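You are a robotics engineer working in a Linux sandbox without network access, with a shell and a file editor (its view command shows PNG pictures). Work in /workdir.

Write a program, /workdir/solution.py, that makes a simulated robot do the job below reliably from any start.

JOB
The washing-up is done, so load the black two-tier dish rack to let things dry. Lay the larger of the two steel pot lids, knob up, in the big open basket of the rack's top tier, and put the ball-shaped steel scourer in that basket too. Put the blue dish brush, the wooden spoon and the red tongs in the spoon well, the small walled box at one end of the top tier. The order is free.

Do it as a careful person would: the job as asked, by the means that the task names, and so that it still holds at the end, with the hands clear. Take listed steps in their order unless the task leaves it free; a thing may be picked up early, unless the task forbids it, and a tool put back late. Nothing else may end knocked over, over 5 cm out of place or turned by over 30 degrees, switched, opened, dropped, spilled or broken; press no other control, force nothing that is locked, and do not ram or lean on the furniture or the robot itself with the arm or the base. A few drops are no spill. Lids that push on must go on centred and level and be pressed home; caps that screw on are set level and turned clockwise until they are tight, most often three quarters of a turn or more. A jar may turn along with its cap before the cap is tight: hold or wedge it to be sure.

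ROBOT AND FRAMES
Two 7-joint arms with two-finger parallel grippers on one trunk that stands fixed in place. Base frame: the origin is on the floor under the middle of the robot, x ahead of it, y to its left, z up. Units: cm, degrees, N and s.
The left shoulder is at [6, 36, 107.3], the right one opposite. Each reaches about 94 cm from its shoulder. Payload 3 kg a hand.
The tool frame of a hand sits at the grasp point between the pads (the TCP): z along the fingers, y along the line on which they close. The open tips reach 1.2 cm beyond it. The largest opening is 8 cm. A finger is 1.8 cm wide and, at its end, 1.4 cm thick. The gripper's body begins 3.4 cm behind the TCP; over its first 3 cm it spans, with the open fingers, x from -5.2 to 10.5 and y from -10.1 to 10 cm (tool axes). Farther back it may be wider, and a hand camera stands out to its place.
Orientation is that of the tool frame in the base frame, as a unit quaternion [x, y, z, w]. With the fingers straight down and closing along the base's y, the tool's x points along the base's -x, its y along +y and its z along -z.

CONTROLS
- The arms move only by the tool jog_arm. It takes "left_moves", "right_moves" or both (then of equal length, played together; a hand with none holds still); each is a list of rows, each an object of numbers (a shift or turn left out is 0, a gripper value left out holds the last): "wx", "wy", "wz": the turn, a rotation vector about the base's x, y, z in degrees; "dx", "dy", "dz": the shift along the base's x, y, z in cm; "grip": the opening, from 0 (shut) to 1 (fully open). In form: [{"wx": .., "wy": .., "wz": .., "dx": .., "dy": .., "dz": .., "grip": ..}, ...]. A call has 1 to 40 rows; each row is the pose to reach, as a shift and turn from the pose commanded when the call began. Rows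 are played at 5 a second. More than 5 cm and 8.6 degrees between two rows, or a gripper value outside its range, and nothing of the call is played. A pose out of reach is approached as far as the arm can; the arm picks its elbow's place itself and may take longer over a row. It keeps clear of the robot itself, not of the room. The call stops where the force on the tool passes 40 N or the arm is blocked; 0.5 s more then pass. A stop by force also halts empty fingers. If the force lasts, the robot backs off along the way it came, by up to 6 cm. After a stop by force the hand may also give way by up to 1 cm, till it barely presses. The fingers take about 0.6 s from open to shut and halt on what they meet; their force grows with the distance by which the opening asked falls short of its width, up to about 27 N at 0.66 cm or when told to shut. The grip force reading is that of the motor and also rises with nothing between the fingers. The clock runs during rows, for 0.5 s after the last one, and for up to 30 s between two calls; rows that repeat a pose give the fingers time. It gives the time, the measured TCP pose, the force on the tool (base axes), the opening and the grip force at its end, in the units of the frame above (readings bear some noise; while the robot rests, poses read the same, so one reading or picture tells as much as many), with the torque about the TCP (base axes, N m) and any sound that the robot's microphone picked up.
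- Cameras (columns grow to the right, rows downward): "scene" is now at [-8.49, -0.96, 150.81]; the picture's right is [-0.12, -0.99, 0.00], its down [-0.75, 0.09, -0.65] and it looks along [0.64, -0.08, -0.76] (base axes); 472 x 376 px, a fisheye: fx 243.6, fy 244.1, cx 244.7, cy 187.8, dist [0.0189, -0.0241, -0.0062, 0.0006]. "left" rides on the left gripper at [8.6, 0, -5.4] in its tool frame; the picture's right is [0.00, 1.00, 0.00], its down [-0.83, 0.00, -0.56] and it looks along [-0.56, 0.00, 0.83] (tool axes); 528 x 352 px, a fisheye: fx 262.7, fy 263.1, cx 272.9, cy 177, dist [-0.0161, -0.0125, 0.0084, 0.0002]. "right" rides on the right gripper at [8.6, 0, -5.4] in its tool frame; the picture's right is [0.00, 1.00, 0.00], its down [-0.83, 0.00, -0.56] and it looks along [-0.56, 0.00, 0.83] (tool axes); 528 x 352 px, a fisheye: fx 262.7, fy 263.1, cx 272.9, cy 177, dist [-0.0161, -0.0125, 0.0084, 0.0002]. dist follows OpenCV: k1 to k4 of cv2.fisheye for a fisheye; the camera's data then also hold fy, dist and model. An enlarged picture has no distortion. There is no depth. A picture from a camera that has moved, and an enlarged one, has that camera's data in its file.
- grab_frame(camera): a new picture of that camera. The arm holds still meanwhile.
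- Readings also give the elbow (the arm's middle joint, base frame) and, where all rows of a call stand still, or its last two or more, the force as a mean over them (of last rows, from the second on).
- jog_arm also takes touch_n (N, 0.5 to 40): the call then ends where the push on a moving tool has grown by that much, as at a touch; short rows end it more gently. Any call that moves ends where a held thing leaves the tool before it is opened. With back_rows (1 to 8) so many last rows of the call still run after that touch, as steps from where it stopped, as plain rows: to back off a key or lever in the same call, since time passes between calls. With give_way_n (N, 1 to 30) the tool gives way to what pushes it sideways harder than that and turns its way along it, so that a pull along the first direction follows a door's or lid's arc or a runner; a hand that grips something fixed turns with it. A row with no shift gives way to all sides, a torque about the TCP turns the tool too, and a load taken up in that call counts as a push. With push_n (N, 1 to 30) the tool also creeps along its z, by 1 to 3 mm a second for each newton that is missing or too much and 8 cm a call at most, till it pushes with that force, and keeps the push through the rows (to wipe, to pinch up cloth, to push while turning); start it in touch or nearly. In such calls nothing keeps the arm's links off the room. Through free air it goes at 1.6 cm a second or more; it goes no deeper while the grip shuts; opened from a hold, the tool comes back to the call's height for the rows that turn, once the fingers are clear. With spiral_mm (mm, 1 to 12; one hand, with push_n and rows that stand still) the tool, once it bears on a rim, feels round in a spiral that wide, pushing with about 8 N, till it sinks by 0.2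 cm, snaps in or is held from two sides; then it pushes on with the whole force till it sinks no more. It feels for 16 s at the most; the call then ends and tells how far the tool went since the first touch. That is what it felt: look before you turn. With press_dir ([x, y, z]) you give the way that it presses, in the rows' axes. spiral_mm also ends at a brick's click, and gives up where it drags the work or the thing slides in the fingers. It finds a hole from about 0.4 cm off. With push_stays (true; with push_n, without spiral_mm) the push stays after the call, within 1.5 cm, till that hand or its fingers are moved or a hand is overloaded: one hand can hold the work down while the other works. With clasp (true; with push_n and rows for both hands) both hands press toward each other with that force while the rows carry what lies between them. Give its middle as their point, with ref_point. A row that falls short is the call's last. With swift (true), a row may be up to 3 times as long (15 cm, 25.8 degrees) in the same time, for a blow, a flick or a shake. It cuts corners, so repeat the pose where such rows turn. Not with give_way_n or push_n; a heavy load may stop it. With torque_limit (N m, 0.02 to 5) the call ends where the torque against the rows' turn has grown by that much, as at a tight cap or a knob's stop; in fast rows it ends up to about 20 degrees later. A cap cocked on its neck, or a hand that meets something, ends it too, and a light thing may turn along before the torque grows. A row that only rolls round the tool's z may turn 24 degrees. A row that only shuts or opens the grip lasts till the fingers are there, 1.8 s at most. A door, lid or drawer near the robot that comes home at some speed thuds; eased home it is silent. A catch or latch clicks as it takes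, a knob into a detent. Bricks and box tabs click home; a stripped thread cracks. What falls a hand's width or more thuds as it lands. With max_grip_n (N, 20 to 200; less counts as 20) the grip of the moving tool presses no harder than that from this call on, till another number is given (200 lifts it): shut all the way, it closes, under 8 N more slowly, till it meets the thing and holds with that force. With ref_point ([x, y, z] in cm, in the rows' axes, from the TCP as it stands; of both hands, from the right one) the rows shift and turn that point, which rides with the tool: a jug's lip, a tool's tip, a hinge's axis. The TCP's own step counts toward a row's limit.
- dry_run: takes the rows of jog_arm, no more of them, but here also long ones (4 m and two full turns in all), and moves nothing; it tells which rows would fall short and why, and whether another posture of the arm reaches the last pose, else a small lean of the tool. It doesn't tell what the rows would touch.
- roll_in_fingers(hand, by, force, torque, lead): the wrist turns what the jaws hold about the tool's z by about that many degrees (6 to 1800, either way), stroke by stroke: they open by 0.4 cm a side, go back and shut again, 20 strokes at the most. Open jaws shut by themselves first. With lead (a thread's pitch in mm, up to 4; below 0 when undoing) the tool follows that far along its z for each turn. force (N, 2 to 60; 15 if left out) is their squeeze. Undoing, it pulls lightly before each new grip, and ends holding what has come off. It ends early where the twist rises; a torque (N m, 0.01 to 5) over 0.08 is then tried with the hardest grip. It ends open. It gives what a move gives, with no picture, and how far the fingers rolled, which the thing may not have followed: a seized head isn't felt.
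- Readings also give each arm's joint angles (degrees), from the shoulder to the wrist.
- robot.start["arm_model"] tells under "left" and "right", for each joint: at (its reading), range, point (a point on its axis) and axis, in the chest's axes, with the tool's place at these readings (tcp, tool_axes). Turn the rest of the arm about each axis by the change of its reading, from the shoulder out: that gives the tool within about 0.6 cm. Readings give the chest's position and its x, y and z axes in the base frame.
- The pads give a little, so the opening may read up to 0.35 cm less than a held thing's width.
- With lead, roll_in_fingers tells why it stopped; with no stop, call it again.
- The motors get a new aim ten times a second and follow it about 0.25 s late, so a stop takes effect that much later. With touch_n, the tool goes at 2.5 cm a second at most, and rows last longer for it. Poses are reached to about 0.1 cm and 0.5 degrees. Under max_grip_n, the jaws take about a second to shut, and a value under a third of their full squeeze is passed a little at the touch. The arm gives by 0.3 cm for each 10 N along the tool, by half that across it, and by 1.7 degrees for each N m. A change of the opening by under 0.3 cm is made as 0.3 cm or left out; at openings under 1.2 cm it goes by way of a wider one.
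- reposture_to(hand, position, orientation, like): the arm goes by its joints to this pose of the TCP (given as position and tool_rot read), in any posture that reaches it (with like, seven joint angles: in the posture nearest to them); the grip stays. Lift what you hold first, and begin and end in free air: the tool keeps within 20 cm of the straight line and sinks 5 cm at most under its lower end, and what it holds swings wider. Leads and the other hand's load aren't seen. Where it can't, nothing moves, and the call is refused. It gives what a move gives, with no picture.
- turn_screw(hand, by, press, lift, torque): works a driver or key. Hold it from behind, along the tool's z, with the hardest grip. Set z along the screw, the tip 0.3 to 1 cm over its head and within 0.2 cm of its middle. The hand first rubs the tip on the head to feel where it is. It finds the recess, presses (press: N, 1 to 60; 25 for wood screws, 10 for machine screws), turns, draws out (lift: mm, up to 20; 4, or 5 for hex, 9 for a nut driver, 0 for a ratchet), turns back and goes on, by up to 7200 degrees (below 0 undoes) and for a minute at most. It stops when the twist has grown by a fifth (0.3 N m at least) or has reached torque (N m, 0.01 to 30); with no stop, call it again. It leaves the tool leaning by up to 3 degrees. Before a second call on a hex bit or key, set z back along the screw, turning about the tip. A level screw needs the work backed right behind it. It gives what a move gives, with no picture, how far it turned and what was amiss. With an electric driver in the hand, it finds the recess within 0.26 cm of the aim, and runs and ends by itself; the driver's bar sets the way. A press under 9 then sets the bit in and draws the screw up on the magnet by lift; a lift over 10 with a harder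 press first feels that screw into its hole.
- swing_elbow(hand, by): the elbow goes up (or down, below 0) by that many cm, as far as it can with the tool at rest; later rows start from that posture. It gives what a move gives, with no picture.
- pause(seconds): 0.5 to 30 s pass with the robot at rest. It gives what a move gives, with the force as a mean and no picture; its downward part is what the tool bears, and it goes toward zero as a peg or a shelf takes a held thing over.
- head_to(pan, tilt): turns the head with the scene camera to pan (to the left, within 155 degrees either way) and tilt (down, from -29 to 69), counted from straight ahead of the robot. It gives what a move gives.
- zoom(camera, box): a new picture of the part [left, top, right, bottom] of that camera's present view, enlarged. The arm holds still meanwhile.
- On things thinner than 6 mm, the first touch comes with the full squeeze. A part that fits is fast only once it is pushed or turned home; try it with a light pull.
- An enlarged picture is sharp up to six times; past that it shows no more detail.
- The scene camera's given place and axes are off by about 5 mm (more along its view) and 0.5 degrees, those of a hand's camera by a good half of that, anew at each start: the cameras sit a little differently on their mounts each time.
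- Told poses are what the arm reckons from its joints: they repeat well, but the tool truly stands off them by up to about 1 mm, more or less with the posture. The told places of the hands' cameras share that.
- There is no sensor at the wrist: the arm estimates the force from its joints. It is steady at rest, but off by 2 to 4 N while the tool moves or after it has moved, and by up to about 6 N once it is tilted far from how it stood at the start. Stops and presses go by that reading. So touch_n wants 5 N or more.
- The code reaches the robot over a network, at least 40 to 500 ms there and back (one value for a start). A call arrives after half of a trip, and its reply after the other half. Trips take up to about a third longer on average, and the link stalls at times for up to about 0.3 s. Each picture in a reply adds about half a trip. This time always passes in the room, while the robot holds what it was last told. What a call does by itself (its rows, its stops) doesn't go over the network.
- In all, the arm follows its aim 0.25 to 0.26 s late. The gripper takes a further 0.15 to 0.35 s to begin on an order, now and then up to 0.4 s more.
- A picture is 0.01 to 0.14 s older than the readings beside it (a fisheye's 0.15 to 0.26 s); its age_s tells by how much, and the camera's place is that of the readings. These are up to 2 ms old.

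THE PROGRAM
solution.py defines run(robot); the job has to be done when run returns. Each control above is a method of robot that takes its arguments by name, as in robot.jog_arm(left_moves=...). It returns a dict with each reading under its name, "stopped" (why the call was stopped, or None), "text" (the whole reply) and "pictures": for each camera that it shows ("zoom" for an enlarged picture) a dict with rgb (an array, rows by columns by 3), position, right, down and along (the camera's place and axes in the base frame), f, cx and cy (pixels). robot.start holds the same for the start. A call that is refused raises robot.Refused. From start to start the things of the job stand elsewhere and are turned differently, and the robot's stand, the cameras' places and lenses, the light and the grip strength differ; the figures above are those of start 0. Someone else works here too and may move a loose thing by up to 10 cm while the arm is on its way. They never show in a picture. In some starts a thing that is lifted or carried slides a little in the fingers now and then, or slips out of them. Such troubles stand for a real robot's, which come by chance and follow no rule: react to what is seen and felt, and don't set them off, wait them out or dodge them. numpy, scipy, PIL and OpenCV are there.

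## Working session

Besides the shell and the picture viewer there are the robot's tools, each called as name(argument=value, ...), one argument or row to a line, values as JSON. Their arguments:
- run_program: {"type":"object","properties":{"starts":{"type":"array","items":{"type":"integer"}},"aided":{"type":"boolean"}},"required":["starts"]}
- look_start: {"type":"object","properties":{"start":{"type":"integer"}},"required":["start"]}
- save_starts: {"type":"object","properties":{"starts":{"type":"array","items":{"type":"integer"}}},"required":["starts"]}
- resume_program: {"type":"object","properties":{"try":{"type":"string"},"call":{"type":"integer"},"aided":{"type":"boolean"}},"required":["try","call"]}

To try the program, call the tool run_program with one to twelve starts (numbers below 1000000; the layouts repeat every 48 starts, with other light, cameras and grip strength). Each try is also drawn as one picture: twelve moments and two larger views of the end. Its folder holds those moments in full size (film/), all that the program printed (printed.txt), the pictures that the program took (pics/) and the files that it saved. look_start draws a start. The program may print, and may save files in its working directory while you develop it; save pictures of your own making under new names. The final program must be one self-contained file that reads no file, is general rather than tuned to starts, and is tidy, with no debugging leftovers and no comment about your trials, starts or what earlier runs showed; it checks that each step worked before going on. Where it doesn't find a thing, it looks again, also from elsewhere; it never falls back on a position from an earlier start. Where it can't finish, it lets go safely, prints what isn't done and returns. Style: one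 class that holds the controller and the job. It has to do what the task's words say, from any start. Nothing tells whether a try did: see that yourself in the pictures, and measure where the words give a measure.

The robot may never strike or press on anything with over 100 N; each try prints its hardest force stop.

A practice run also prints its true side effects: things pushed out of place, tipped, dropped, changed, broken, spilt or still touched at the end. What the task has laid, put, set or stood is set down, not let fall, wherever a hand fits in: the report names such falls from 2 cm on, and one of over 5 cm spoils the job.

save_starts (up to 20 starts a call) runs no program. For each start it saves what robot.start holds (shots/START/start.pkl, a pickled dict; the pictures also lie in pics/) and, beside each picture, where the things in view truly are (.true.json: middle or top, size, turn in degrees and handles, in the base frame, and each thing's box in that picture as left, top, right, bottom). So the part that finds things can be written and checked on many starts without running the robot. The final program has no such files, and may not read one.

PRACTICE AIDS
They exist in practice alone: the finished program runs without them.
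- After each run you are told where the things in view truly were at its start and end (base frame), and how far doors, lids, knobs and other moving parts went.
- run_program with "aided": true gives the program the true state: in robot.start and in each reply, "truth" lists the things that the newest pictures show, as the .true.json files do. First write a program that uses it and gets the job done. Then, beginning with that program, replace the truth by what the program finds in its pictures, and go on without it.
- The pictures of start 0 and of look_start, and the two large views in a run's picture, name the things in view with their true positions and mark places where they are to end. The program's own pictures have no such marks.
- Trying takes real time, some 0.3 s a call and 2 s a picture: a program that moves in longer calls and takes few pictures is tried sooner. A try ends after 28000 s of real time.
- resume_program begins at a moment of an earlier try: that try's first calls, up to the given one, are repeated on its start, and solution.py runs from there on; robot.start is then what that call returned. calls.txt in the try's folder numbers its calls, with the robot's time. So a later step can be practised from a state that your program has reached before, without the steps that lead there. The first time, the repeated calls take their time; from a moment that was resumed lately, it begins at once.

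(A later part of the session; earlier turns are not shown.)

run_program(
  starts=[0],
  aided=true,
)

```text
start 0: the program ran to its end; ended at 16 s after 15 calls; force stops 0; side effects: none; picture: runs/004_start0/film.png
truly, at the start (base frame, cm): large steel lid middle [62.4, 15.5, 88.9], turned 104.0 degrees; dish rack top basket top [64.4, -31.5, 103.6], turned -180.0 degrees; steel scourer middle [54.5, 35.5, 87.7], turned -125.0 degrees; dish brush middle [81.0, 31.0, 88.0], turned -88.0 degrees; dish rack spoon well top [59.0, -9.8, 103.6], turned -180.0 degrees; wooden spoon middle [65.0, 45.0, 86.8], turned 180.0 degrees; tongs middle [63.8, -62.4, 87.5], turned -122.0 degrees; dish rack middle [62.5, -24.4, 99.7], turned -180.0 degrees
truly, at the end (base frame, cm): large steel lid middle [62.4, 15.5, 88.9], turned 104.0 degrees; dish rack top basket top [64.4, -31.5, 103.6], turned -180.0 degrees; steel scourer middle [54.5, 35.5, 87.7], turned -125.0 degrees; dish brush middle [81.0, 31.0, 88.0], turned -88.0 degrees; wooden spoon middle [65.0, 45.0, 86.8], turned 180.0 degrees; tongs middle [63.8, -62.4, 87.5], turned -122.0 degrees; kitchen scale tare button middle [56.4, 62.5, 87.9], slid to -0.0 (shut 0.0, open 0.2); sponge middle [84.0, -71.3, 88.4]; black-rimmed bowl middle [84.6, -72.4, 88.2], turned 180.0 degrees; lentil bowl middle [85.0, 52.5, 88.0], turned 180.0 degrees; dish soap bar middle [84.2, -76.0, 88.2], turned 180.0 degrees; dish rack middle [62.5, -24.4, 99.7], turned -180.0 degrees; kitchen scale middle [65.0, 68.0, 86.9], turned -90.0 degrees
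truly, parts that move: kitchen scale tare button slides from 0 (shut) to 2 (open) mm: -0 at the start, -0 to -0 on the way, -0 at the end
9, -0.8]
left_torque: [-0.12, -0.02, 0.22]
left_gripper_width: 8.0
left_finger_force: 0.1
left_joint angles: [1.5, 12.5, -0.8, 57.7, 1.2, 143.6, 1.5]
left_elbow: [20.9, 35.7, 136.39]
right_position: [54.93, -35.05, 128.1]
right_tool_rot: [0.002, 0.996, 0.001, -0.087]
right_contact_force: [-0.2, 0.8, -1.3]
right_torque: [-0.08, 0.11, -0.07]
right_gripper_width: 8.0
right_finger_force: 0.1
right_joint angles: [-0.5, -3.9, 1.4, 90.3, 0.4, 103.6, 1.1]
right_elbow: [12.1, -35.91, 139.4]
right joints allow a turn about the tool's z of: [110.0, -210.0]
chest position: [0.01, -0.0, 107.29]
chest axes: [[1.0, -0.0001, -0.0001], [0.0001, 1.0, -0.0001], [0.0001, 0.0001, 1.0]]
head pan, tilt: [-6.9, 49.5]
move [] None 8.6
z ['zoom'] None None
time_s: 12.2
left_position: [50.02, 35.01, 135.01]
left_tool_rot: [-0.001, 0.957, -0.002, -0.291]
left_contact_force: [1.0, 2.8, -1.2]
left_torque: [-0.19, 0.03, 0.12]
left_gripper_width: 8.0
left_finger_force: 0.0
left_joint angles: [1.4, 12.5, -0.8, 57.8, 1.2, 143.6, 1.5]
left_elbow: [20.9, 35.7, 136.39]
right_position: [59.98, -61.86, 115.0]
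right_tool_rot: [-0.001, 0.992, -0.004, -0.13]
right_contact_force: [-1.8, -0.4, -1.3]
right_torque: [0.0, -0.18, -0.12]
right_gripper_width: 8.0
right_finger_force: 0.0
right_joint angles: [-14.3, 16.7, -10.9, 83.1, -3.5, 93.9, -25.1]
right_elbow: [21.89, -41.7, 135.21]
right joints allow a turn about the tool's z of: [150.0, -190.0]
chest position: [0.01, -0.01, 107.29]
chest axes: [[1.0, 0.0, 0.0], [0.0, 1.0, 0.0], [0.0, 0.0, 1.0]]
head pan, tilt: [-6.9, 49.5]
move [] None 12.2
z ['zoom'] None None
time_s: 14.7
left_position: [62.02, 37.98, 114.96]
left_tool_rot: [0.0, 0.991, 0.003, -0.135]
left_contact_force: [0.9, 1.0, 0.5]
left_torque: [-0.1, -0.13, 0.02]
left_gripper_width: 8.0
left_finger_force: 0.1
left_joint angles: [-0.1, 10.3, -1.8, 91.3, -0.5, 93.8, -2.0]
left_elbow: [19.78, 36.31, 136.9]
right_position: [59.99, -61.87, 115.0]
right_tool_rot: [-0.001, 0.992, -0.003, -0.13]
right_contact_force: [0.2, 0.9, -0.8]
right_torque: [-0.14, 0.02, -0.12]
right_gripper_width: 8.0
right_finger_force: 0.1
right_joint angles: [-14.3, 16.7, -10.9, 83.1, -3.5, 93.9, -25.1]
right_elbow: [21.89, -41.7, 135.21]
left joints allow a turn about the tool's z of: [210.0, -120.0]
chest position: [0.03, 0.01, 107.29]
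chest axes: [[1.0, 0.0, -0.0003], [0.0, 1.0, -0.0001], [0.0003, 0.0001, 1.0]]
head pan, tilt: [-6.9, 49.5]
move [] None 14.7
z ['zoom'] None None
z ['zoom'] None None
z ['zoom'] None None
```

```bash
cd /workdir; ls -R runs/004_start0 | head -80; head -50 runs/004_start0/printed.txt; cat runs/004_start0/calls.txt | cut -c1-200; ls
```

```text
runs/004_start0:
calls.txt
explore1.pkl
film
film.png
pics
printed.txt
solution.py

runs/004_start0/film:
00_0s.png
01_0s.png
02_5s.png
03_5s.png
04_5s.png
05_5s.png
06_12s.png
07_12s.png
08_12s.png
09_12s.png
10_16s.png
11_16s.png

runs/004_start0/pics:
000_left.json
000_left.png
000_right.json
000_right.png
000_scene.json
000_scene.png
001_zoom.json
001_zoom.png
003_left.json
003_left.png
005_right.json
005_right.png
006_zoom.json
006_zoom.png
008_zoom.json
008_zoom.png
010_zoom.json
010_zoom.png
013_zoom.json
013_zoom.png
015_zoom.json
015_zoom.png
016_zoom.json
016_zoom.png
017_zoom.json
017_zoom.png
z ['zoom'] None None
2.13 times; it has an f, cx and cy of its own
{'position': array([ -8.49,  -0.96, 150.81]), 'right': array([-0.1198, -0.9928,  0.    ]), 'down': array([-0.7548,  0.0911, -0.6495]), 'along': array([ 0.6449, -0.0778, -0.7603]), 'f': 519.4, 'cx': 93.7, 'cy': 393.0, 'age_s': 0.225}
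time_s: 2.2
left_position: [50.05, 35.02, 134.97]
left_tool_rot: [-0.001, 0.957, -0.003, -0.291]
left_contact_force: [-0.2, 2.6, -0.6]
left_torque: [-0.2, -0.1, 0.22]
left_gripper_width: 8.0
left_finger_force: 0.1
left_joint angles: [1.4, 12.4, -0.8, 57.9, 1.3, 143.5, 1.5]
left_elbow: [20.9, 35.81, 136.39]
right_position: [44.92, -18.49, 137.41]
right_tool_rot: [0.001, 1.0, 0.0, 0.0]
right_contact_force: [-0.4, -0.9, -0.5]
right_torque: [0.09, -0.1, -0.06]
right_gripper_width: 8.0
right_finger_force: 0.0
right_joint angles: [11.6, -16.6, 9.6, 90.9, 2.8, 105.5, 21.6]
right_elbow: [4.49, -34.92, 139.9]
left joints allow a turn about the tool's z of: [210.0, -120.0]
chest position: [0.04, 0.01, 107.29]
chest axes: [[1.0, 0.0, -0.0002], [0.0, 1.0, -0.0001], [0.0002, 0.0001, 1.0]]
head pan, tilt: [-6.9, 49.5]
move [] None 2.2
g ['left'] None None
time_s: 4.7
left_position: [50.02, 35.02, 134.99]
left_tool_rot: [-0.001, 0.957, -0.002, -0.291]
left_contact_force: [0.6, 2.1, 0.0]
left_torque: [-0.12, -0.05, 0.23]
left_gripper_width: 8.0
left_finger_force: 0.0
left_joint angles: [1.4, 12.5, -0.8, 57.8, 1.2, 143.6, 1.5]
left_elbow: [20.9, 35.7, 136.39]
right_position: [54.55, -12.35, 130.17]
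right_tool_rot: [-0.002, 0.96, 0.001, -0.28]
right_contact_force: [0.1, -0.7, -0.7]
right_torque: [0.02, 0.1, 0.01]
right_gripper_width: 8.0
right_finger_force: 0.0
right_joint angles: [15.4, 39.8, 13.4, 22.9, 11.2, 146.6, 35.5]
right_elbow: [31.0, -27.21, 126.4]
right hand out of reach, approached as far as the arm can: row 5 (row 5: the arm is stretched; short by 0.6 cm and 1.0 degrees)
right joints allow a turn about the tool's z of: [80.0, -260.0]
chest position: [0.03, -0.0, 107.29]
chest axes: [[1.0, 0.0001, -0.0001], [-0.0001, 1.0, 0.0], [0.0001, 0.0, 1.0]]
head pan, tilt: [-6.9, 49.5]
move [] None 4.7
g ['right'] None None
1 0.2 s zoom
2 2.2 s jog_arm
3 2.5 s grab_frame
4 4.7 s jog_arm
5 5.0 s grab_frame
6 5.4 s zoom
7 5.8 s zoom
8 8.6 s jog_arm
9 8.9 s zoom
10 12.2 s jog_arm
11 12.4 s zoom
12 14.7 s jog_arm
13 14.9 s zoom
14 15.3 s zoom
15 15.7 s zoom
all.txt
lib0.py
m0.png
m1.png
pics
runs
shots
solution.py
start0
```

View /workdir/runs/004_start0/film.png

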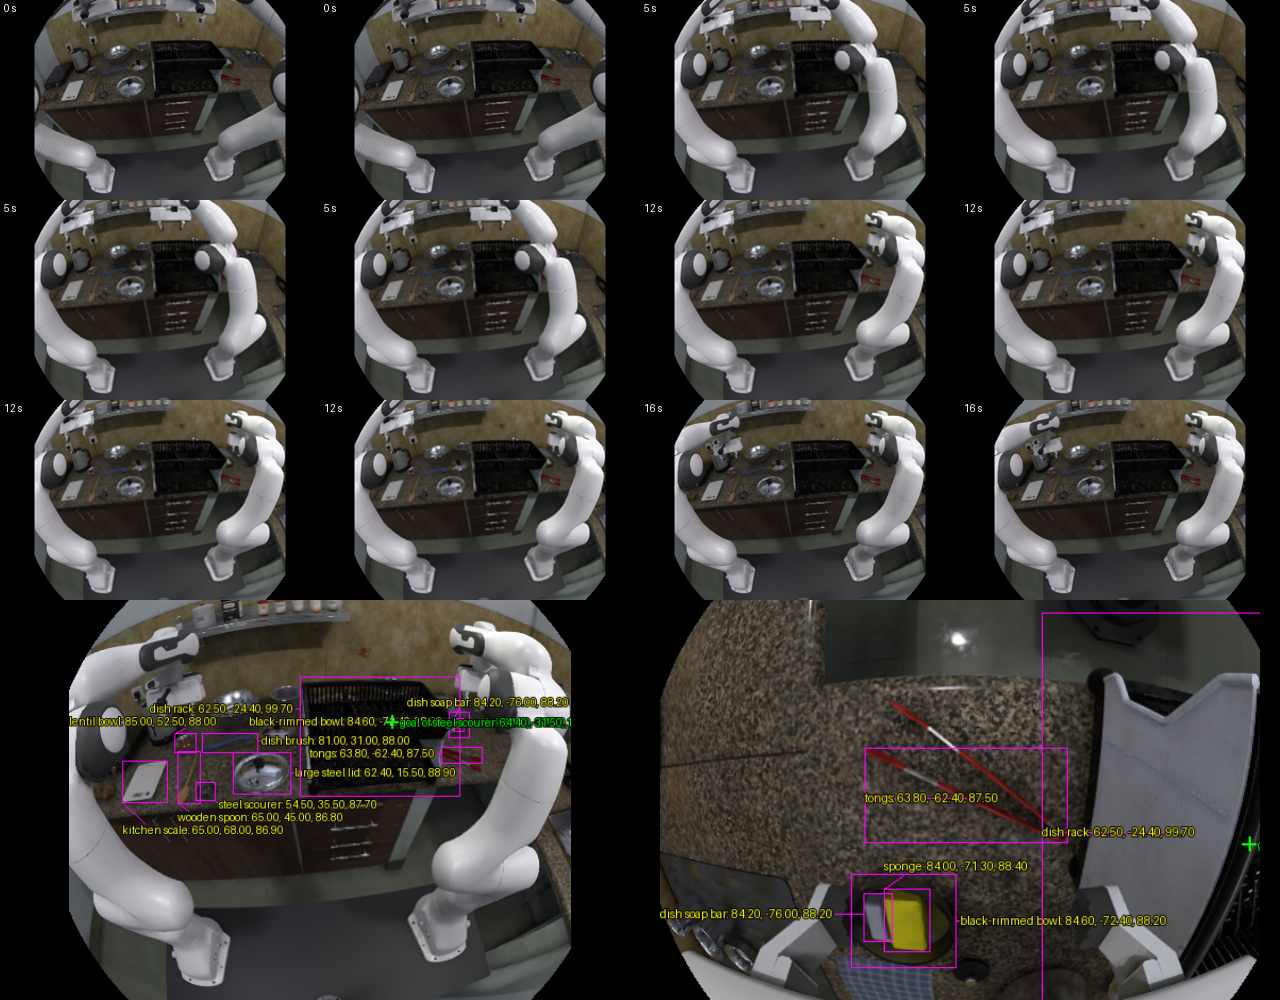

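```bash
cd /workdir; cat > mont.py <<'E'
import sys,cv2,numpy as np
def mont(ims,cols,out,gamma=1.0,cell=None):
    h=max(i.shape[0] for i in ims);w=max(i.shape[1] for i in ims)
    rows=-(-len(ims)//cols);M=np.zeros((rows*h,cols*w,3),np.uint8)
    for k,i in enumerate(ims):
        if i.ndim==2:i=np.dstack([i]*3)
        M[k//cols*h:k//cols*h+i.shape[0],k%cols*w:k%cols*w+i.shape[1]]=i
    if gamma!=1:M=(255*(M/255.)**gamma).astype(np.uint8)
    cv2.imwrite(out,M)
if __name__=='__main__':
    out,cols,g=sys.argv[1],int(sys.argv[2]),float(sys.argv[3])
    ims=[cv2.imread(f) for f in sys.argv[4:]]
    for i,f in zip(ims,sys.argv[4:]): cv2.putText(i,f.split('/')[-1][:-4],(3,12),0,0.4,(0,255,255),1)
    print([i.shape for i in ims]);mont(ims,cols,out,g)
E
P=runs/004_start0/pics; python3 mont.py a.png 3 0.55 $P/001_zoom.png $P/005_right.png $P/006_zoom.png $P/008_zoom.png $P/010_zoom.png $P/003_left.png; python3 mont.py b.png 2 0.8 $P/01[3567]_zoom.png
```

```text
[(472, 472, 3), (352, 528, 3), (528, 528, 3), (528, 528, 3), (528, 528, 3), (352, 528, 3)]
[(528, 528, 3), (528, 528, 3), (528, 528, 3), (528, 528, 3)]
```

View /workdir/a.png

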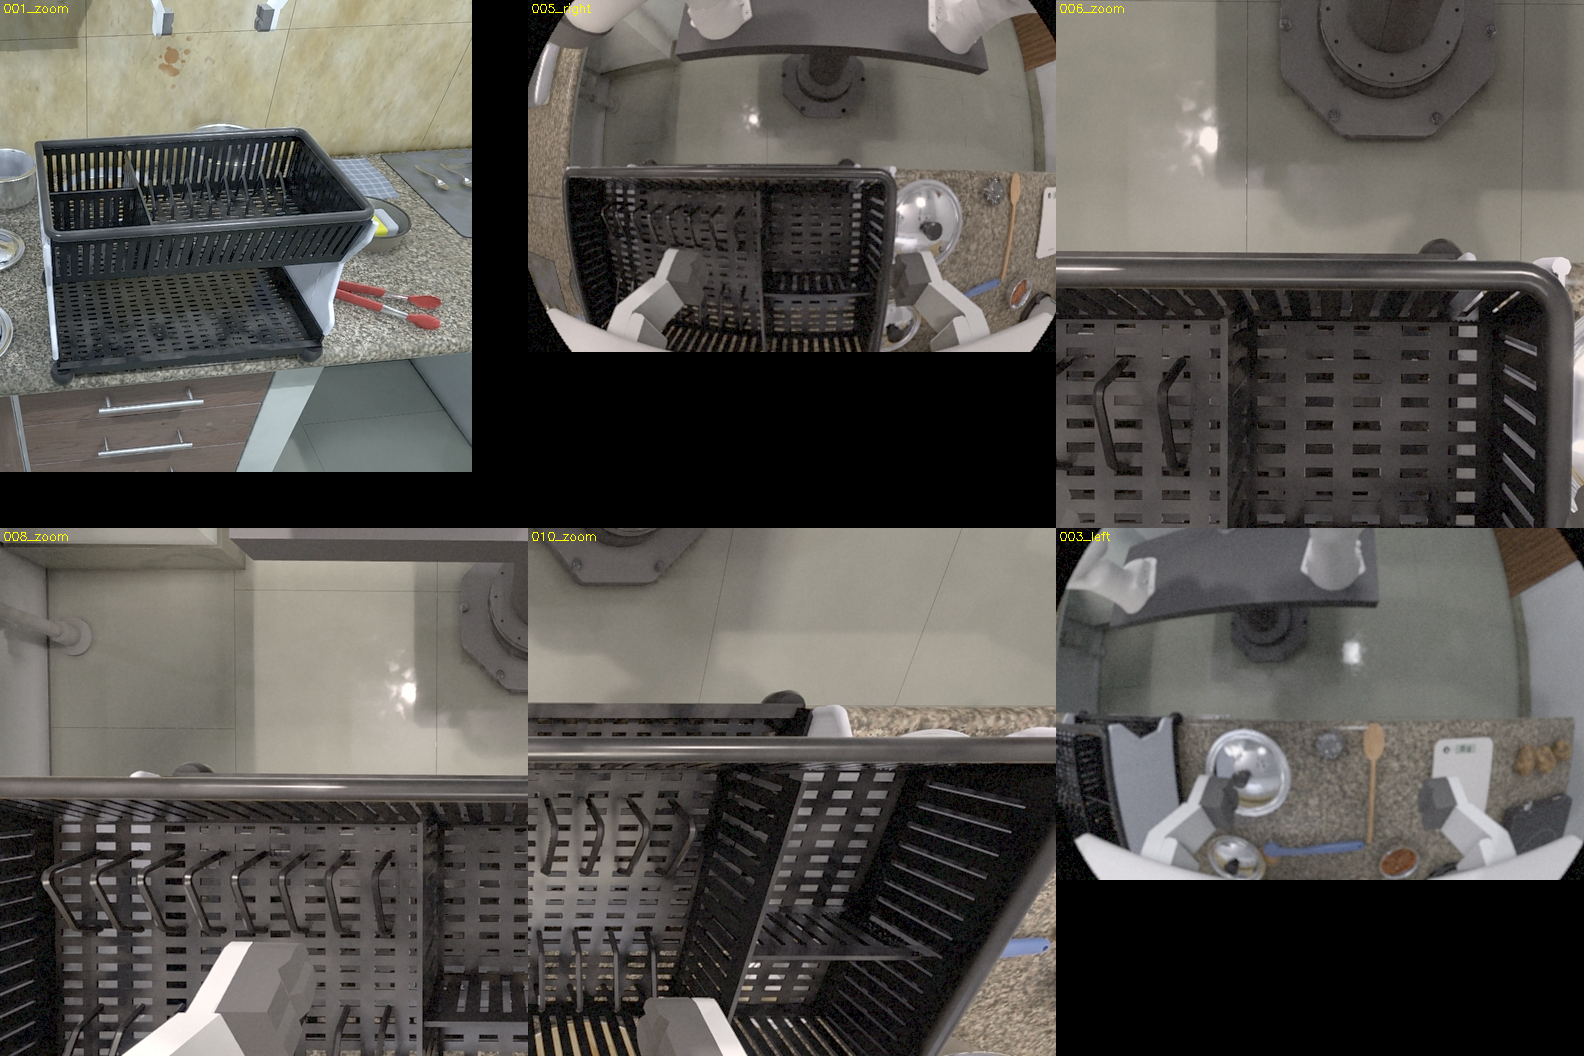

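View /workdir/b.png

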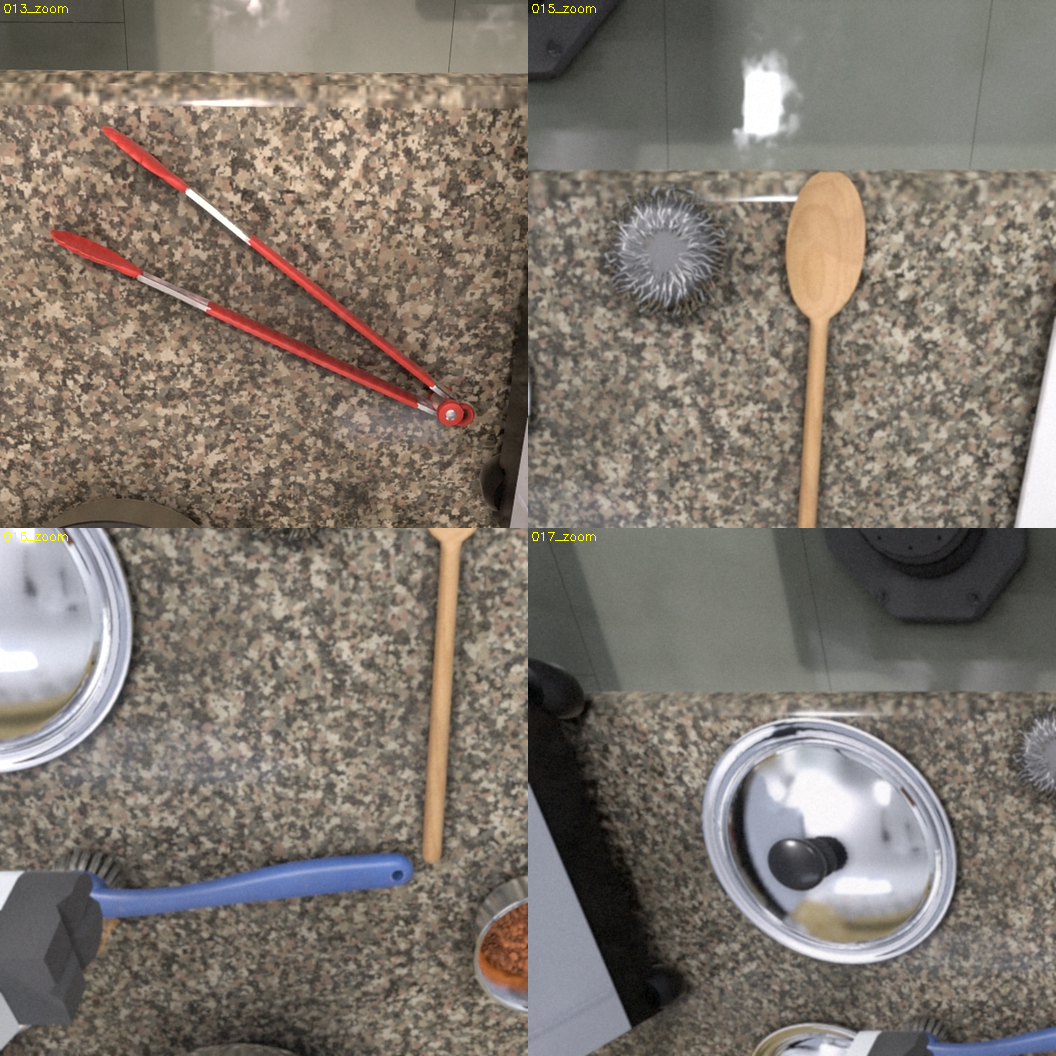

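```bash
cd /workdir; cat > solution.py <<'E'
import numpy as np, pickle
from scipy.spatial.transform import Rotation as Rot
DOWN=Rot.from_quat([0,1,0,0])
def run(robot):
    st={'r':robot.start}
    log=[]
    def keep(tag,r):
        print(tag,list(r['pictures']),r['stopped'],r.get('time_s'))
        log.append((tag,r,st['r']))
    def move(h,p,R,grip=None):
        r=st['r'];p0=np.array(r[h+'_position']);R0=Rot.from_quat(r[h+'_tool_rot'])
        d=np.array(p)-p0;w=(R*R0.inv()).as_rotvec(degrees=True)
        n=int(max(np.linalg.norm(d)/4,np.linalg.norm(w)/7))+1
        rows=[dict(zip(['dx','dy','dz','wx','wy','wz'],map(float,np.r_[d,w]*k/n))) for k in range(1,n+1)]
        if grip is not None:
            for x in rows:x['grip']=grip
        r=robot.jog_arm(**{h+'_moves':rows});st['r']=r
        print([l for l in r['text'].split('\n') if l.startswith(h+' ')],r[h+'_joint angles'])
    def tilt(a,yaw=0): return Rot.from_euler('z',yaw,degrees=True)*Rot.from_euler('y',a,degrees=True)*DOWN
    def z(c,box):
        r=robot.zoom(camera=c,box=box);keep('z',r);print(r['text'],r['pictures']['zoom']['rgb'].shape,r['pictures']['zoom']['f'])
    move('left',[45,45,130],tilt(0))
    move('right',[45,-25,135],tilt(0))
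    z('right',[0,0,528,352])
    z('right',[100,0,450,350])
    z('right',[150,20,400,270])
    move('right',[62,-25,132],tilt(10))
    z('right',[100,0,450,350])
    move('right',[58,-12,122],tilt(0))
    z('right',[130,0,410,280])
    move('right',[58,-38,122],tilt(0))
    z('right',[130,0,410,280])
    move('right',[68,-30,122],tilt(0))
    z('right',[100,0,450,350])
    move('right',[40,-25,122],tilt(-15))
    z('right',[100,0,450,350])
    move('right',[40,-25,122],tilt(0))
    move('right',[55,-5,125],tilt(0,-90))
    z('right',[100,0,450,350])
    move('right',[60,-45,125],tilt(0,0))
    move('right',[60,-50,122],tilt(0,90))
    z('right',[100,0,450,350])
    move('right',[60,-60,122],tilt(0,0))
    move('right',[63,-62,102],tilt(0,0))
    keep('g',robot.grab_frame(camera='right'))
    z('right',[100,0,450,350])
    move('right',[48,-62,100],tilt(-20,0))
    z('right',[130,0,410,280])
    move('left',[75,31,104],tilt(0))
    z('left',[130,0,410,280])
    move('left',[62,31,100],tilt(-25))
    z('left',[130,0,410,280])
    move('left',[45,20,100],tilt(-30))
    z('left',[130,0,410,280])
    move('left',[45,38,97],tilt(-30))
    z('left',[130,0,410,280])
    move('left',[40,20,105],tilt(0))
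    z('scene',[100,100,220,220])
    move('left',[40,15,112],tilt(0,90))
    z('scene',[100,100,220,220])
    keep('g',robot.grab_frame(camera='scene'))
    pickle.dump(log,open('explore2.pkl','wb'))
E
```

```text
(no output)
```

run_program(
  starts=[0],
  aided=true,
)

```text
start 0: the program ran to its end; ended at 61 s after 40 calls; force stops 0; side effects: none; picture: runs/005_start0/film.png
truly, at the start (base frame, cm): large steel lid middle [62.4, 15.5, 88.9], turned 104.0 degrees; dish rack top basket top [64.4, -31.5, 103.6], turned -180.0 degrees; steel scourer middle [54.5, 35.5, 87.7], turned -125.0 degrees; dish brush middle [81.0, 31.0, 88.0], turned -88.0 degrees; dish rack spoon well top [59.0, -9.8, 103.6], turned -180.0 degrees; wooden spoon middle [65.0, 45.0, 86.8], turned 180.0 degrees; tongs middle [63.8, -62.4, 87.5], turned -122.0 degrees; dish rack middle [62.5, -24.4, 99.7], turned -180.0 degrees
truly, at the end (base frame, cm): large steel lid middle [62.4, 15.5, 88.9], turned 104.0 degrees; dish rack top basket top [64.4, -31.5, 103.6], turned -180.0 degrees; steel scourer middle [54.5, 35.5, 87.7], turned -125.0 degrees; dish brush middle [81.0, 31.0, 88.0], turned -88.0 degrees; wooden spoon middle [65.0, 45.0, 86.8], turned 180.0 degrees; tongs middle [63.8, -62.4, 87.5], turned -122.0 degrees; sponge middle [84.0, -71.3, 88.4]; black-rimmed bowl middle [84.6, -72.4, 88.2], turned 180.0 degrees; dish soap bar middle [84.2, -76.0, 88.2], turned 180.0 degrees; dish rack middle [62.5, -24.4, 99.7], turned -180.0 degrees
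truly, parts that move: kettle switch turns from 0 (shut) to 14 (open) degrees: 0 at the start, 0 to 0 on the way, 0 at the end; kitchen scale tare button slides from 0 (shut) to 2 (open) mm: -0 at the start, -0 to -0 on the way, -0 at the end
5, 6.0, 141.6, 0.3, 70.1, 16.2]
z ['zoom'] None None
0.99 times; it has an f, cx and cy of its own (528, 528, 3) 259.9
["right joints allow a turn about the tool's z of: [170.0, -300.0]"] [11.8, -36.6, 4.4, 131.0, 2.6, 85.4, 15.0]
["right joints allow a turn about the tool's z of: [30.0, -320.0]"] [-82.2, -45.9, 76.7, 83.0, 46.2, 104.6, 93.9]
z ['zoom'] None None
0.99 times; it has an f, cx and cy of its own (528, 528, 3) 259.9
["right joints allow a turn about the tool's z of: [170.0, -190.0]"] [-87.7, -7.9, 73.1, 94.4, 7.6, 87.9, -14.9]
["right joints allow a turn about the tool's z of: [260.0, -100.0]"] [-77.4, -1.2, 62.2, 97.2, 1.0, 83.4, -105.5]
z ['zoom'] None None
0.99 times; it has an f, cx and cy of its own (528, 528, 3) 259.9
["right joints allow a turn about the tool's z of: [140.0, -220.0]"] [-75.8, 9.7, 57.1, 89.5, -8.4, 85.4, -18.5]
["right joints allow a turn about the tool's z of: [140.0, -220.0]"] [-70.8, 24.7, 52.5, 104.1, -22.2, 62.2, -10.3]
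g ['right'] None None
z ['zoom'] None None
0.99 times; it has an f, cx and cy of its own (528, 528, 3) 259.9
["right joints allow a turn about the tool's z of: [200.0, -150.0]"] [-85.7, -14.6, 53.0, 144.0, 42.2, 34.5, -65.0]
z ['zoom'] None None
1.36 times; it has an f, cx and cy of its own (528, 528, 3) 357.3
["left joints allow a turn about the tool's z of: [220.0, -120.0]"] [6.8, 27.2, -3.2, 85.0, 1.5, 67.9, 3.4]
z ['zoom'] None None
1.36 times; it has an f, cx and cy of its own (528, 528, 3) 357.3
["left joints allow a turn about the tool's z of: [220.0, -100.0]"] [8.9, 0.1, -4.3, 139.3, -7.4, 15.6, 11.6]
z ['zoom'] None None
1.36 times; it has an f, cx and cy of its own (528, 528, 3) 357.3
["left joints allow a turn about the tool's z of: [280.0, -140.0]"] [8.0, -24.6, 14.1, 164.9, -25.1, 12.2, 45.5]
z ['zoom'] None None
1.36 times; it has an f, cx and cy of its own (528, 528, 3) 357.3
["left joints allow a turn about the tool's z of: [260.0, -170.0]"] [5.6, -24.2, -17.6, 172.7, -28.0, 1.4, 15.1]
z ['zoom'] None None
1.36 times; it has an f, cx and cy of its own (528, 528, 3) 357.3
["left joints allow a turn about the tool's z of: [280.0, -140.0]"] [31.6, -29.7, -6.3, 151.2, -3.9, 58.0, 28.6]
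z ['zoom'] None None
3.19 times; it has an f, cx and cy of its own (472, 472, 3) 777.7
["left joints allow a turn about the tool's z of: [360.0, -50.0]"] [17.2, -28.9, 12.5, 139.5, 6.8, 69.0, 115.8]
z ['zoom'] None None
3.19 times; it has an f, cx and cy of its own (472, 472, 3) 777.7
g ['scene'] None None
```

```bash
cd /workdir; P=runs/005_start0/pics; ls $P/*.png; grep -a times runs/005_start0/printed.txt; F=($P/*zoom.png); python3 mont.py a.png 3 0.55 ${F[@]:0:9}; python3 mont.py b.png 3 0.7 ${F[@]:9:9}
```

```text
runs/005_start0/pics/000_left.png
runs/005_start0/pics/000_right.png
runs/005_start0/pics/000_scene.png
runs/005_start0/pics/003_zoom.png
runs/005_start0/pics/004_zoom.png
runs/005_start0/pics/005_zoom.png
runs/005_start0/pics/008_zoom.png
runs/005_start0/pics/010_zoom.png
runs/005_start0/pics/013_zoom.png
runs/005_start0/pics/015_zoom.png
runs/005_start0/pics/017_zoom.png
runs/005_start0/pics/022_zoom.png
runs/005_start0/pics/026_zoom.png
runs/005_start0/pics/030_right.png
runs/005_start0/pics/031_zoom.png
runs/005_start0/pics/033_zoom.png
runs/005_start0/pics/036_zoom.png
runs/005_start0/pics/038_zoom.png
runs/005_start0/pics/041_zoom.png
runs/005_start0/pics/043_zoom.png
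runs/005_start0/pics/046_zoom.png
runs/005_start0/pics/048_zoom.png
runs/005_start0/pics/049_scene.png
0.47 times; it has an f, cx and cy of its own (528, 528, 3) 123.1
0.99 times; it has an f, cx and cy of its own (528, 528, 3) 259.9
1.65 times; it has an f, cx and cy of its own (528, 528, 3) 434.2
0.99 times; it has an f, cx and cy of its own (528, 528, 3) 259.9
1.36 times; it has an f, cx and cy of its own (528, 528, 3) 357.3
1.36 times; it has an f, cx and cy of its own (528, 528, 3) 357.3
0.99 times; it has an f, cx and cy of its own (528, 528, 3) 259.9
0.99 times; it has an f, cx and cy of its own (528, 528, 3) 259.9
0.99 times; it has an f, cx and cy of its own (528, 528, 3) 259.9
0.99 times; it has an f, cx and cy of its own (528, 528, 3) 259.9
0.99 times; it has an f, cx and cy of its own (528, 528, 3) 259.9
1.36 times; it has an f, cx and cy of its own (528, 528, 3) 357.3
1.36 times; it has an f, cx and cy of its own (528, 528, 3) 357.3
1.36 times; it has an f, cx and cy of its own (528, 528, 3) 357.3
1.36 times; it has an f, cx and cy of its own (528, 528, 3) 357.3
1.36 times; it has an f, cx and cy of its own (528, 528, 3) 357.3
3.19 times; it has an f, cx and cy of its own (472, 472, 3) 777.7
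3.19 times; it has an f, cx and cy of its own (472, 472, 3) 777.7
[(528, 528, 3), (528, 528, 3), (528, 528, 3), (528, 528, 3), (528, 528, 3), (528, 528, 3), (528, 528, 3), (528, 528, 3), (528, 528, 3)]
[(528, 528, 3), (528, 528, 3), (528, 528, 3), (528, 528, 3), (528, 528, 3), (528, 528, 3), (528, 528, 3), (472, 472, 3), (472, 472, 3)]
```

View /workdir/a.png

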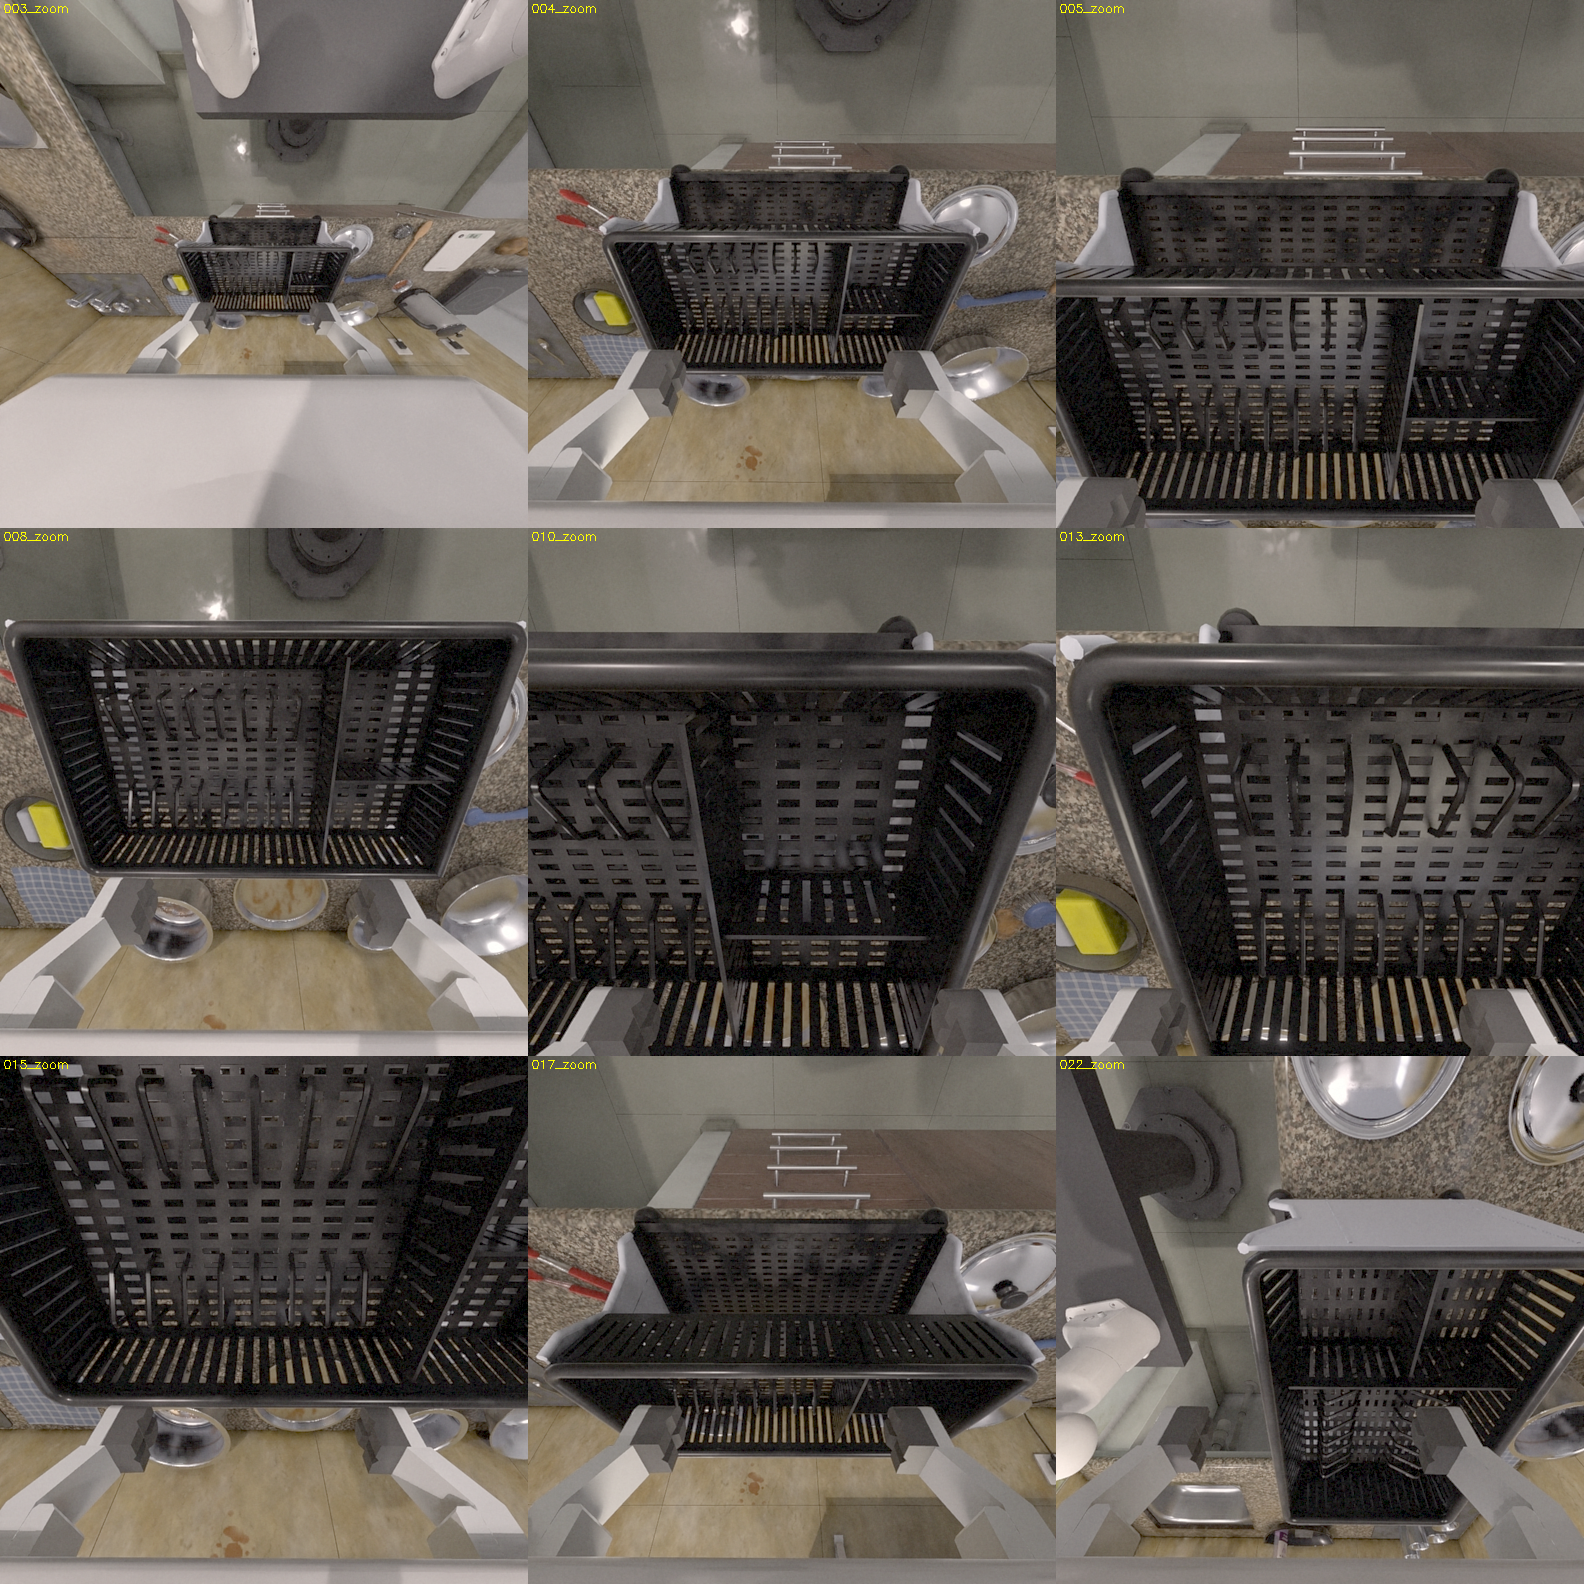

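View /workdir/b.png

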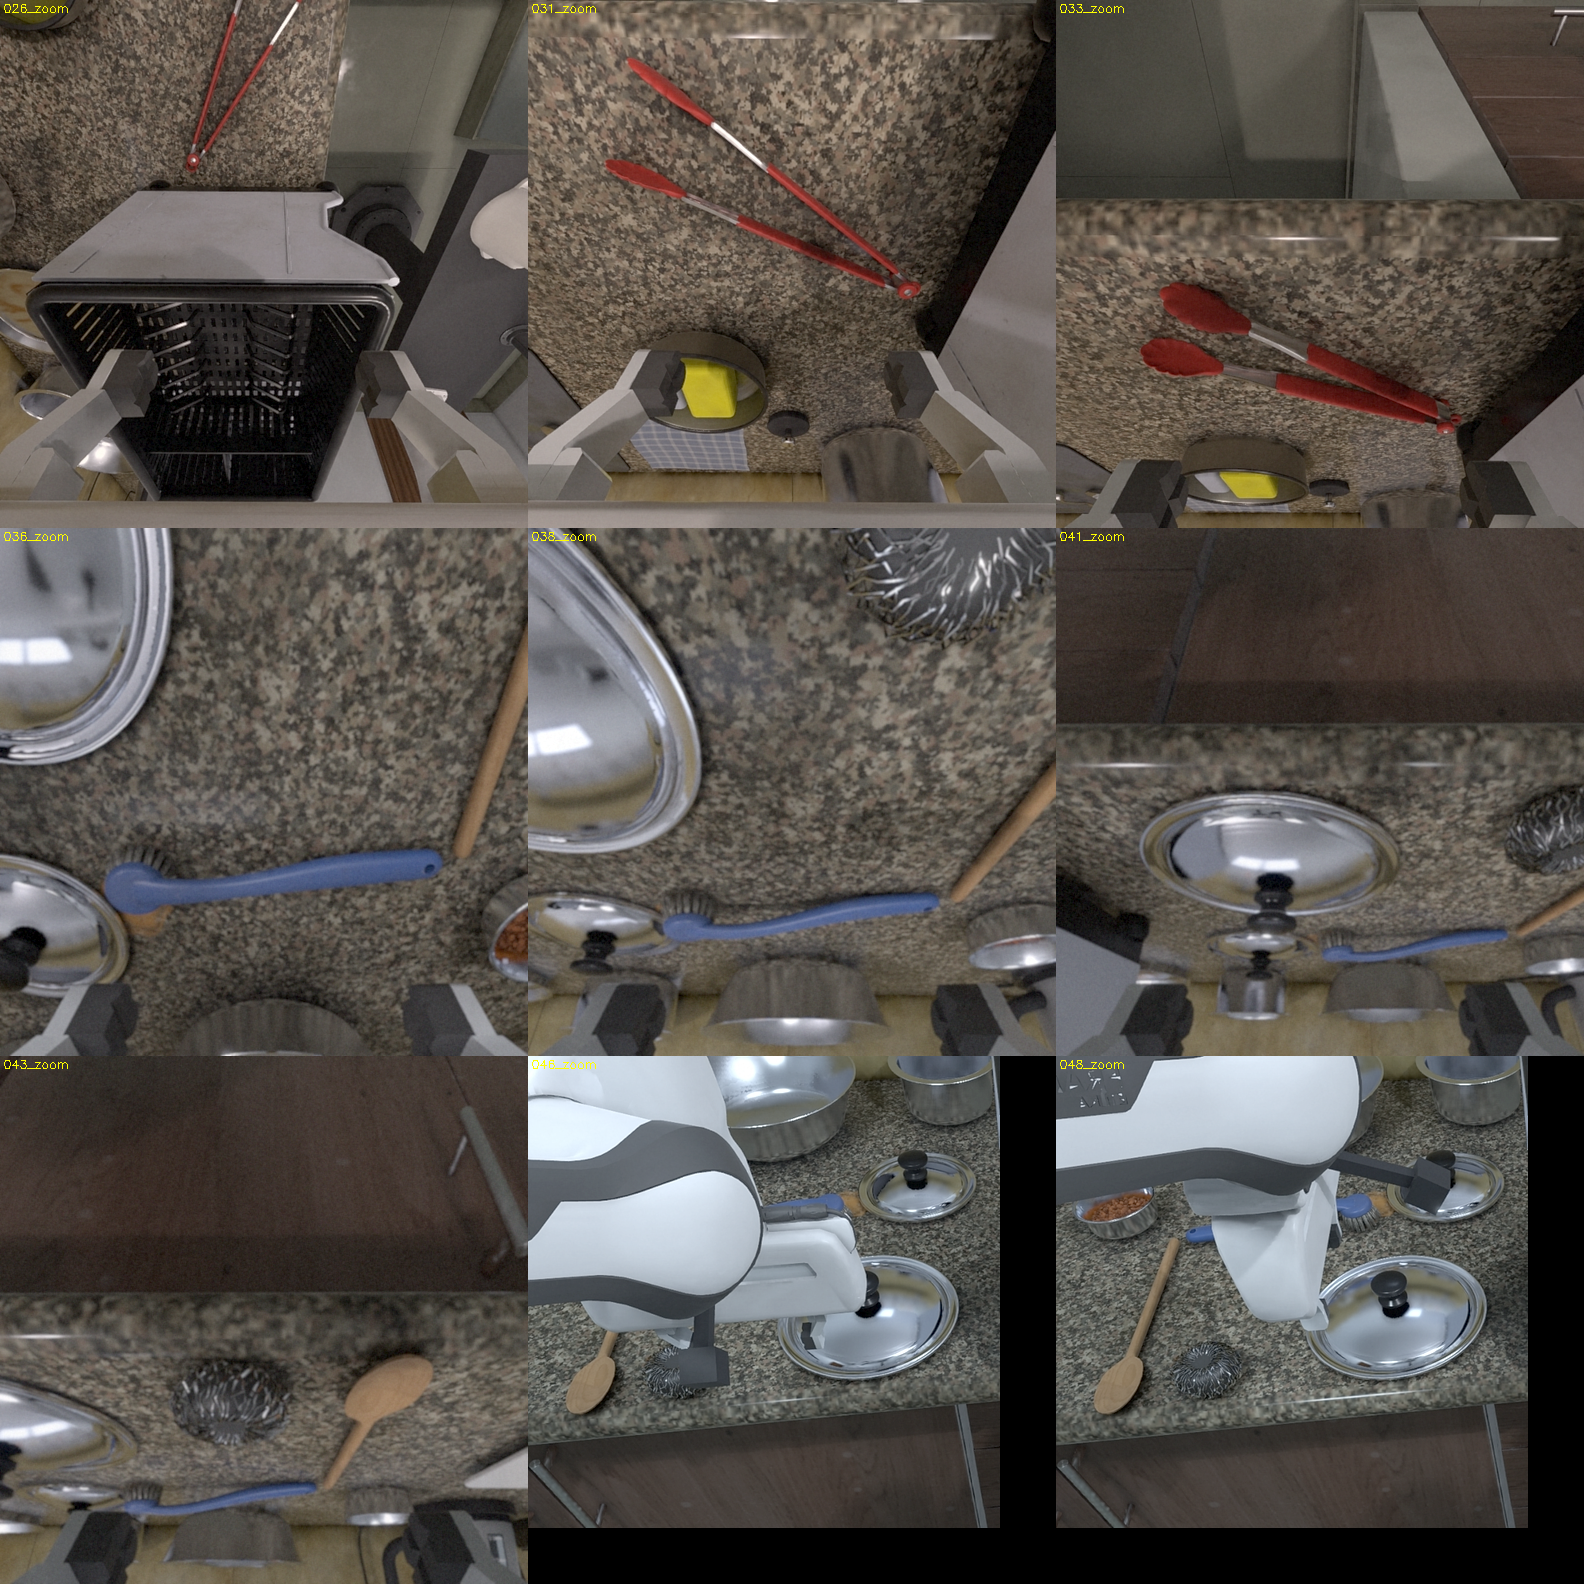

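```bash
cd /workdir; cat > geo.py <<'E'
import json,cv2,numpy as np
def load(path):
    d=json.load(open(path+'.json'));d['rgb']=cv2.imread(path+'.png')[:,:,::-1].copy()
    for k in ['position','right','down','along']:d[k]=np.array(d[k],float)
    return d
def proj(p,X):
    X=np.asarray(X,float)-p['position'];x,y,z=X@p['right'],X@p['down'],X@p['along']
    if p.get('model')=='fisheye':
        r=np.hypot(x,y)+1e-9;t=np.arctan2(r,z);k=p['dist'];td=t*(1+k[0]*t**2+k[1]*t**4+k[2]*t**6+k[3]*t**8)
        return np.stack([p['cx']+p['f']*td*x/r,p['cy']+p['fy']*td*y/r],-1)
    z=np.maximum(z,1e-3)
    return np.stack([p['cx']+p['f']*x/z,p['cy']+p['f']*y/z],-1)
def ray(p,u,v):
    d=p['along']+p['right']*(u-p['cx'])/p['f']+p['down']*(v-p['cy'])/p['f'];return d/np.linalg.norm(d)
def tri(*obs):
    A=np.zeros((3,3));b=np.zeros(3)
    for p,u,v in obs:
        d=ray(p,u,v);M=np.eye(3)-np.outer(d,d);A+=M;b+=M@p['position']
    X=np.linalg.solve(A,b)
    return X.round(2),[round(float(np.linalg.norm(np.cross(X-p['position'],ray(p,u,v)))),2) for p,u,v in obs]
def onz(p,u,v,z):
    d=ray(p,u,v);return (p['position']+d*(z-p['position'][2])/d[2]).round(2)
def ortho(p,x0,x1,y0,y1,z,s=10):
    X,Y=np.meshgrid(np.arange(x1,x0,-1/s),np.arange(y1,y0,-1/s),indexing='ij')
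    uv=proj(p,np.dstack([X,Y,np.full_like(X,z)])).astype(np.float32)
    return cv2.remap(p['rgb'],uv[...,0],uv[...,1],cv2.INTER_LINEAR)
E
python3 -c "
from geo import *
P={k:load('runs/005_start0/pics/%03d_zoom'%k) for k in [3,4,5,8,10,13,15,17,22,26,31,33,36,38,41,43,46,48]}
print('div front',tri((P[8],349,132),(P[10],155,200),(P[5],365,305),(P[22],233,332)))
print('div back',tri((P[8],324,334),(P[22],454,333)))
print('div2 l',tri((P[8],335,253),(P[10],196,409),(P[5],351,419)))
print('div2 r',tri((P[8],447,253),(P[10],399,410),(P[5],479,419)))
print('arch top',tri((P[13],1450-1056,780-528),(P[15],255+52,1100-1056)))
print('front rim top', tri((P[8],264,101),(P[10],100,133),(P[17],300,312)))
from mont import mont
for z in [103.6,113]:
  mont([ortho(P[k],45,85,-52,2,z,14)[:,:,::-1] for k in [8,4,10,13]],2,'o%d.png'%z,0.5)
"
```

```text
div front (array([ 52.44, -16.94, 111.79]), [0.26, 0.09, 0.1, 0.28])
div back (array([ 75.2 , -17.07, 112.03]), [0.33, 0.33])
div2 l (array([ 64.76, -16.64, 111.23]), [0.1, 0.12, 0.08])
div2 r (array([ 64.75,  -4.38, 111.34]), [0.3, 0.12, 0.36])
arch top (array([ 57.15, -28.07, 103.71]), [1.52, 1.52])
front rim top (array([ 50.46, -21.8 , 111.14]), [2.99, 2.84, 1.28])
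```

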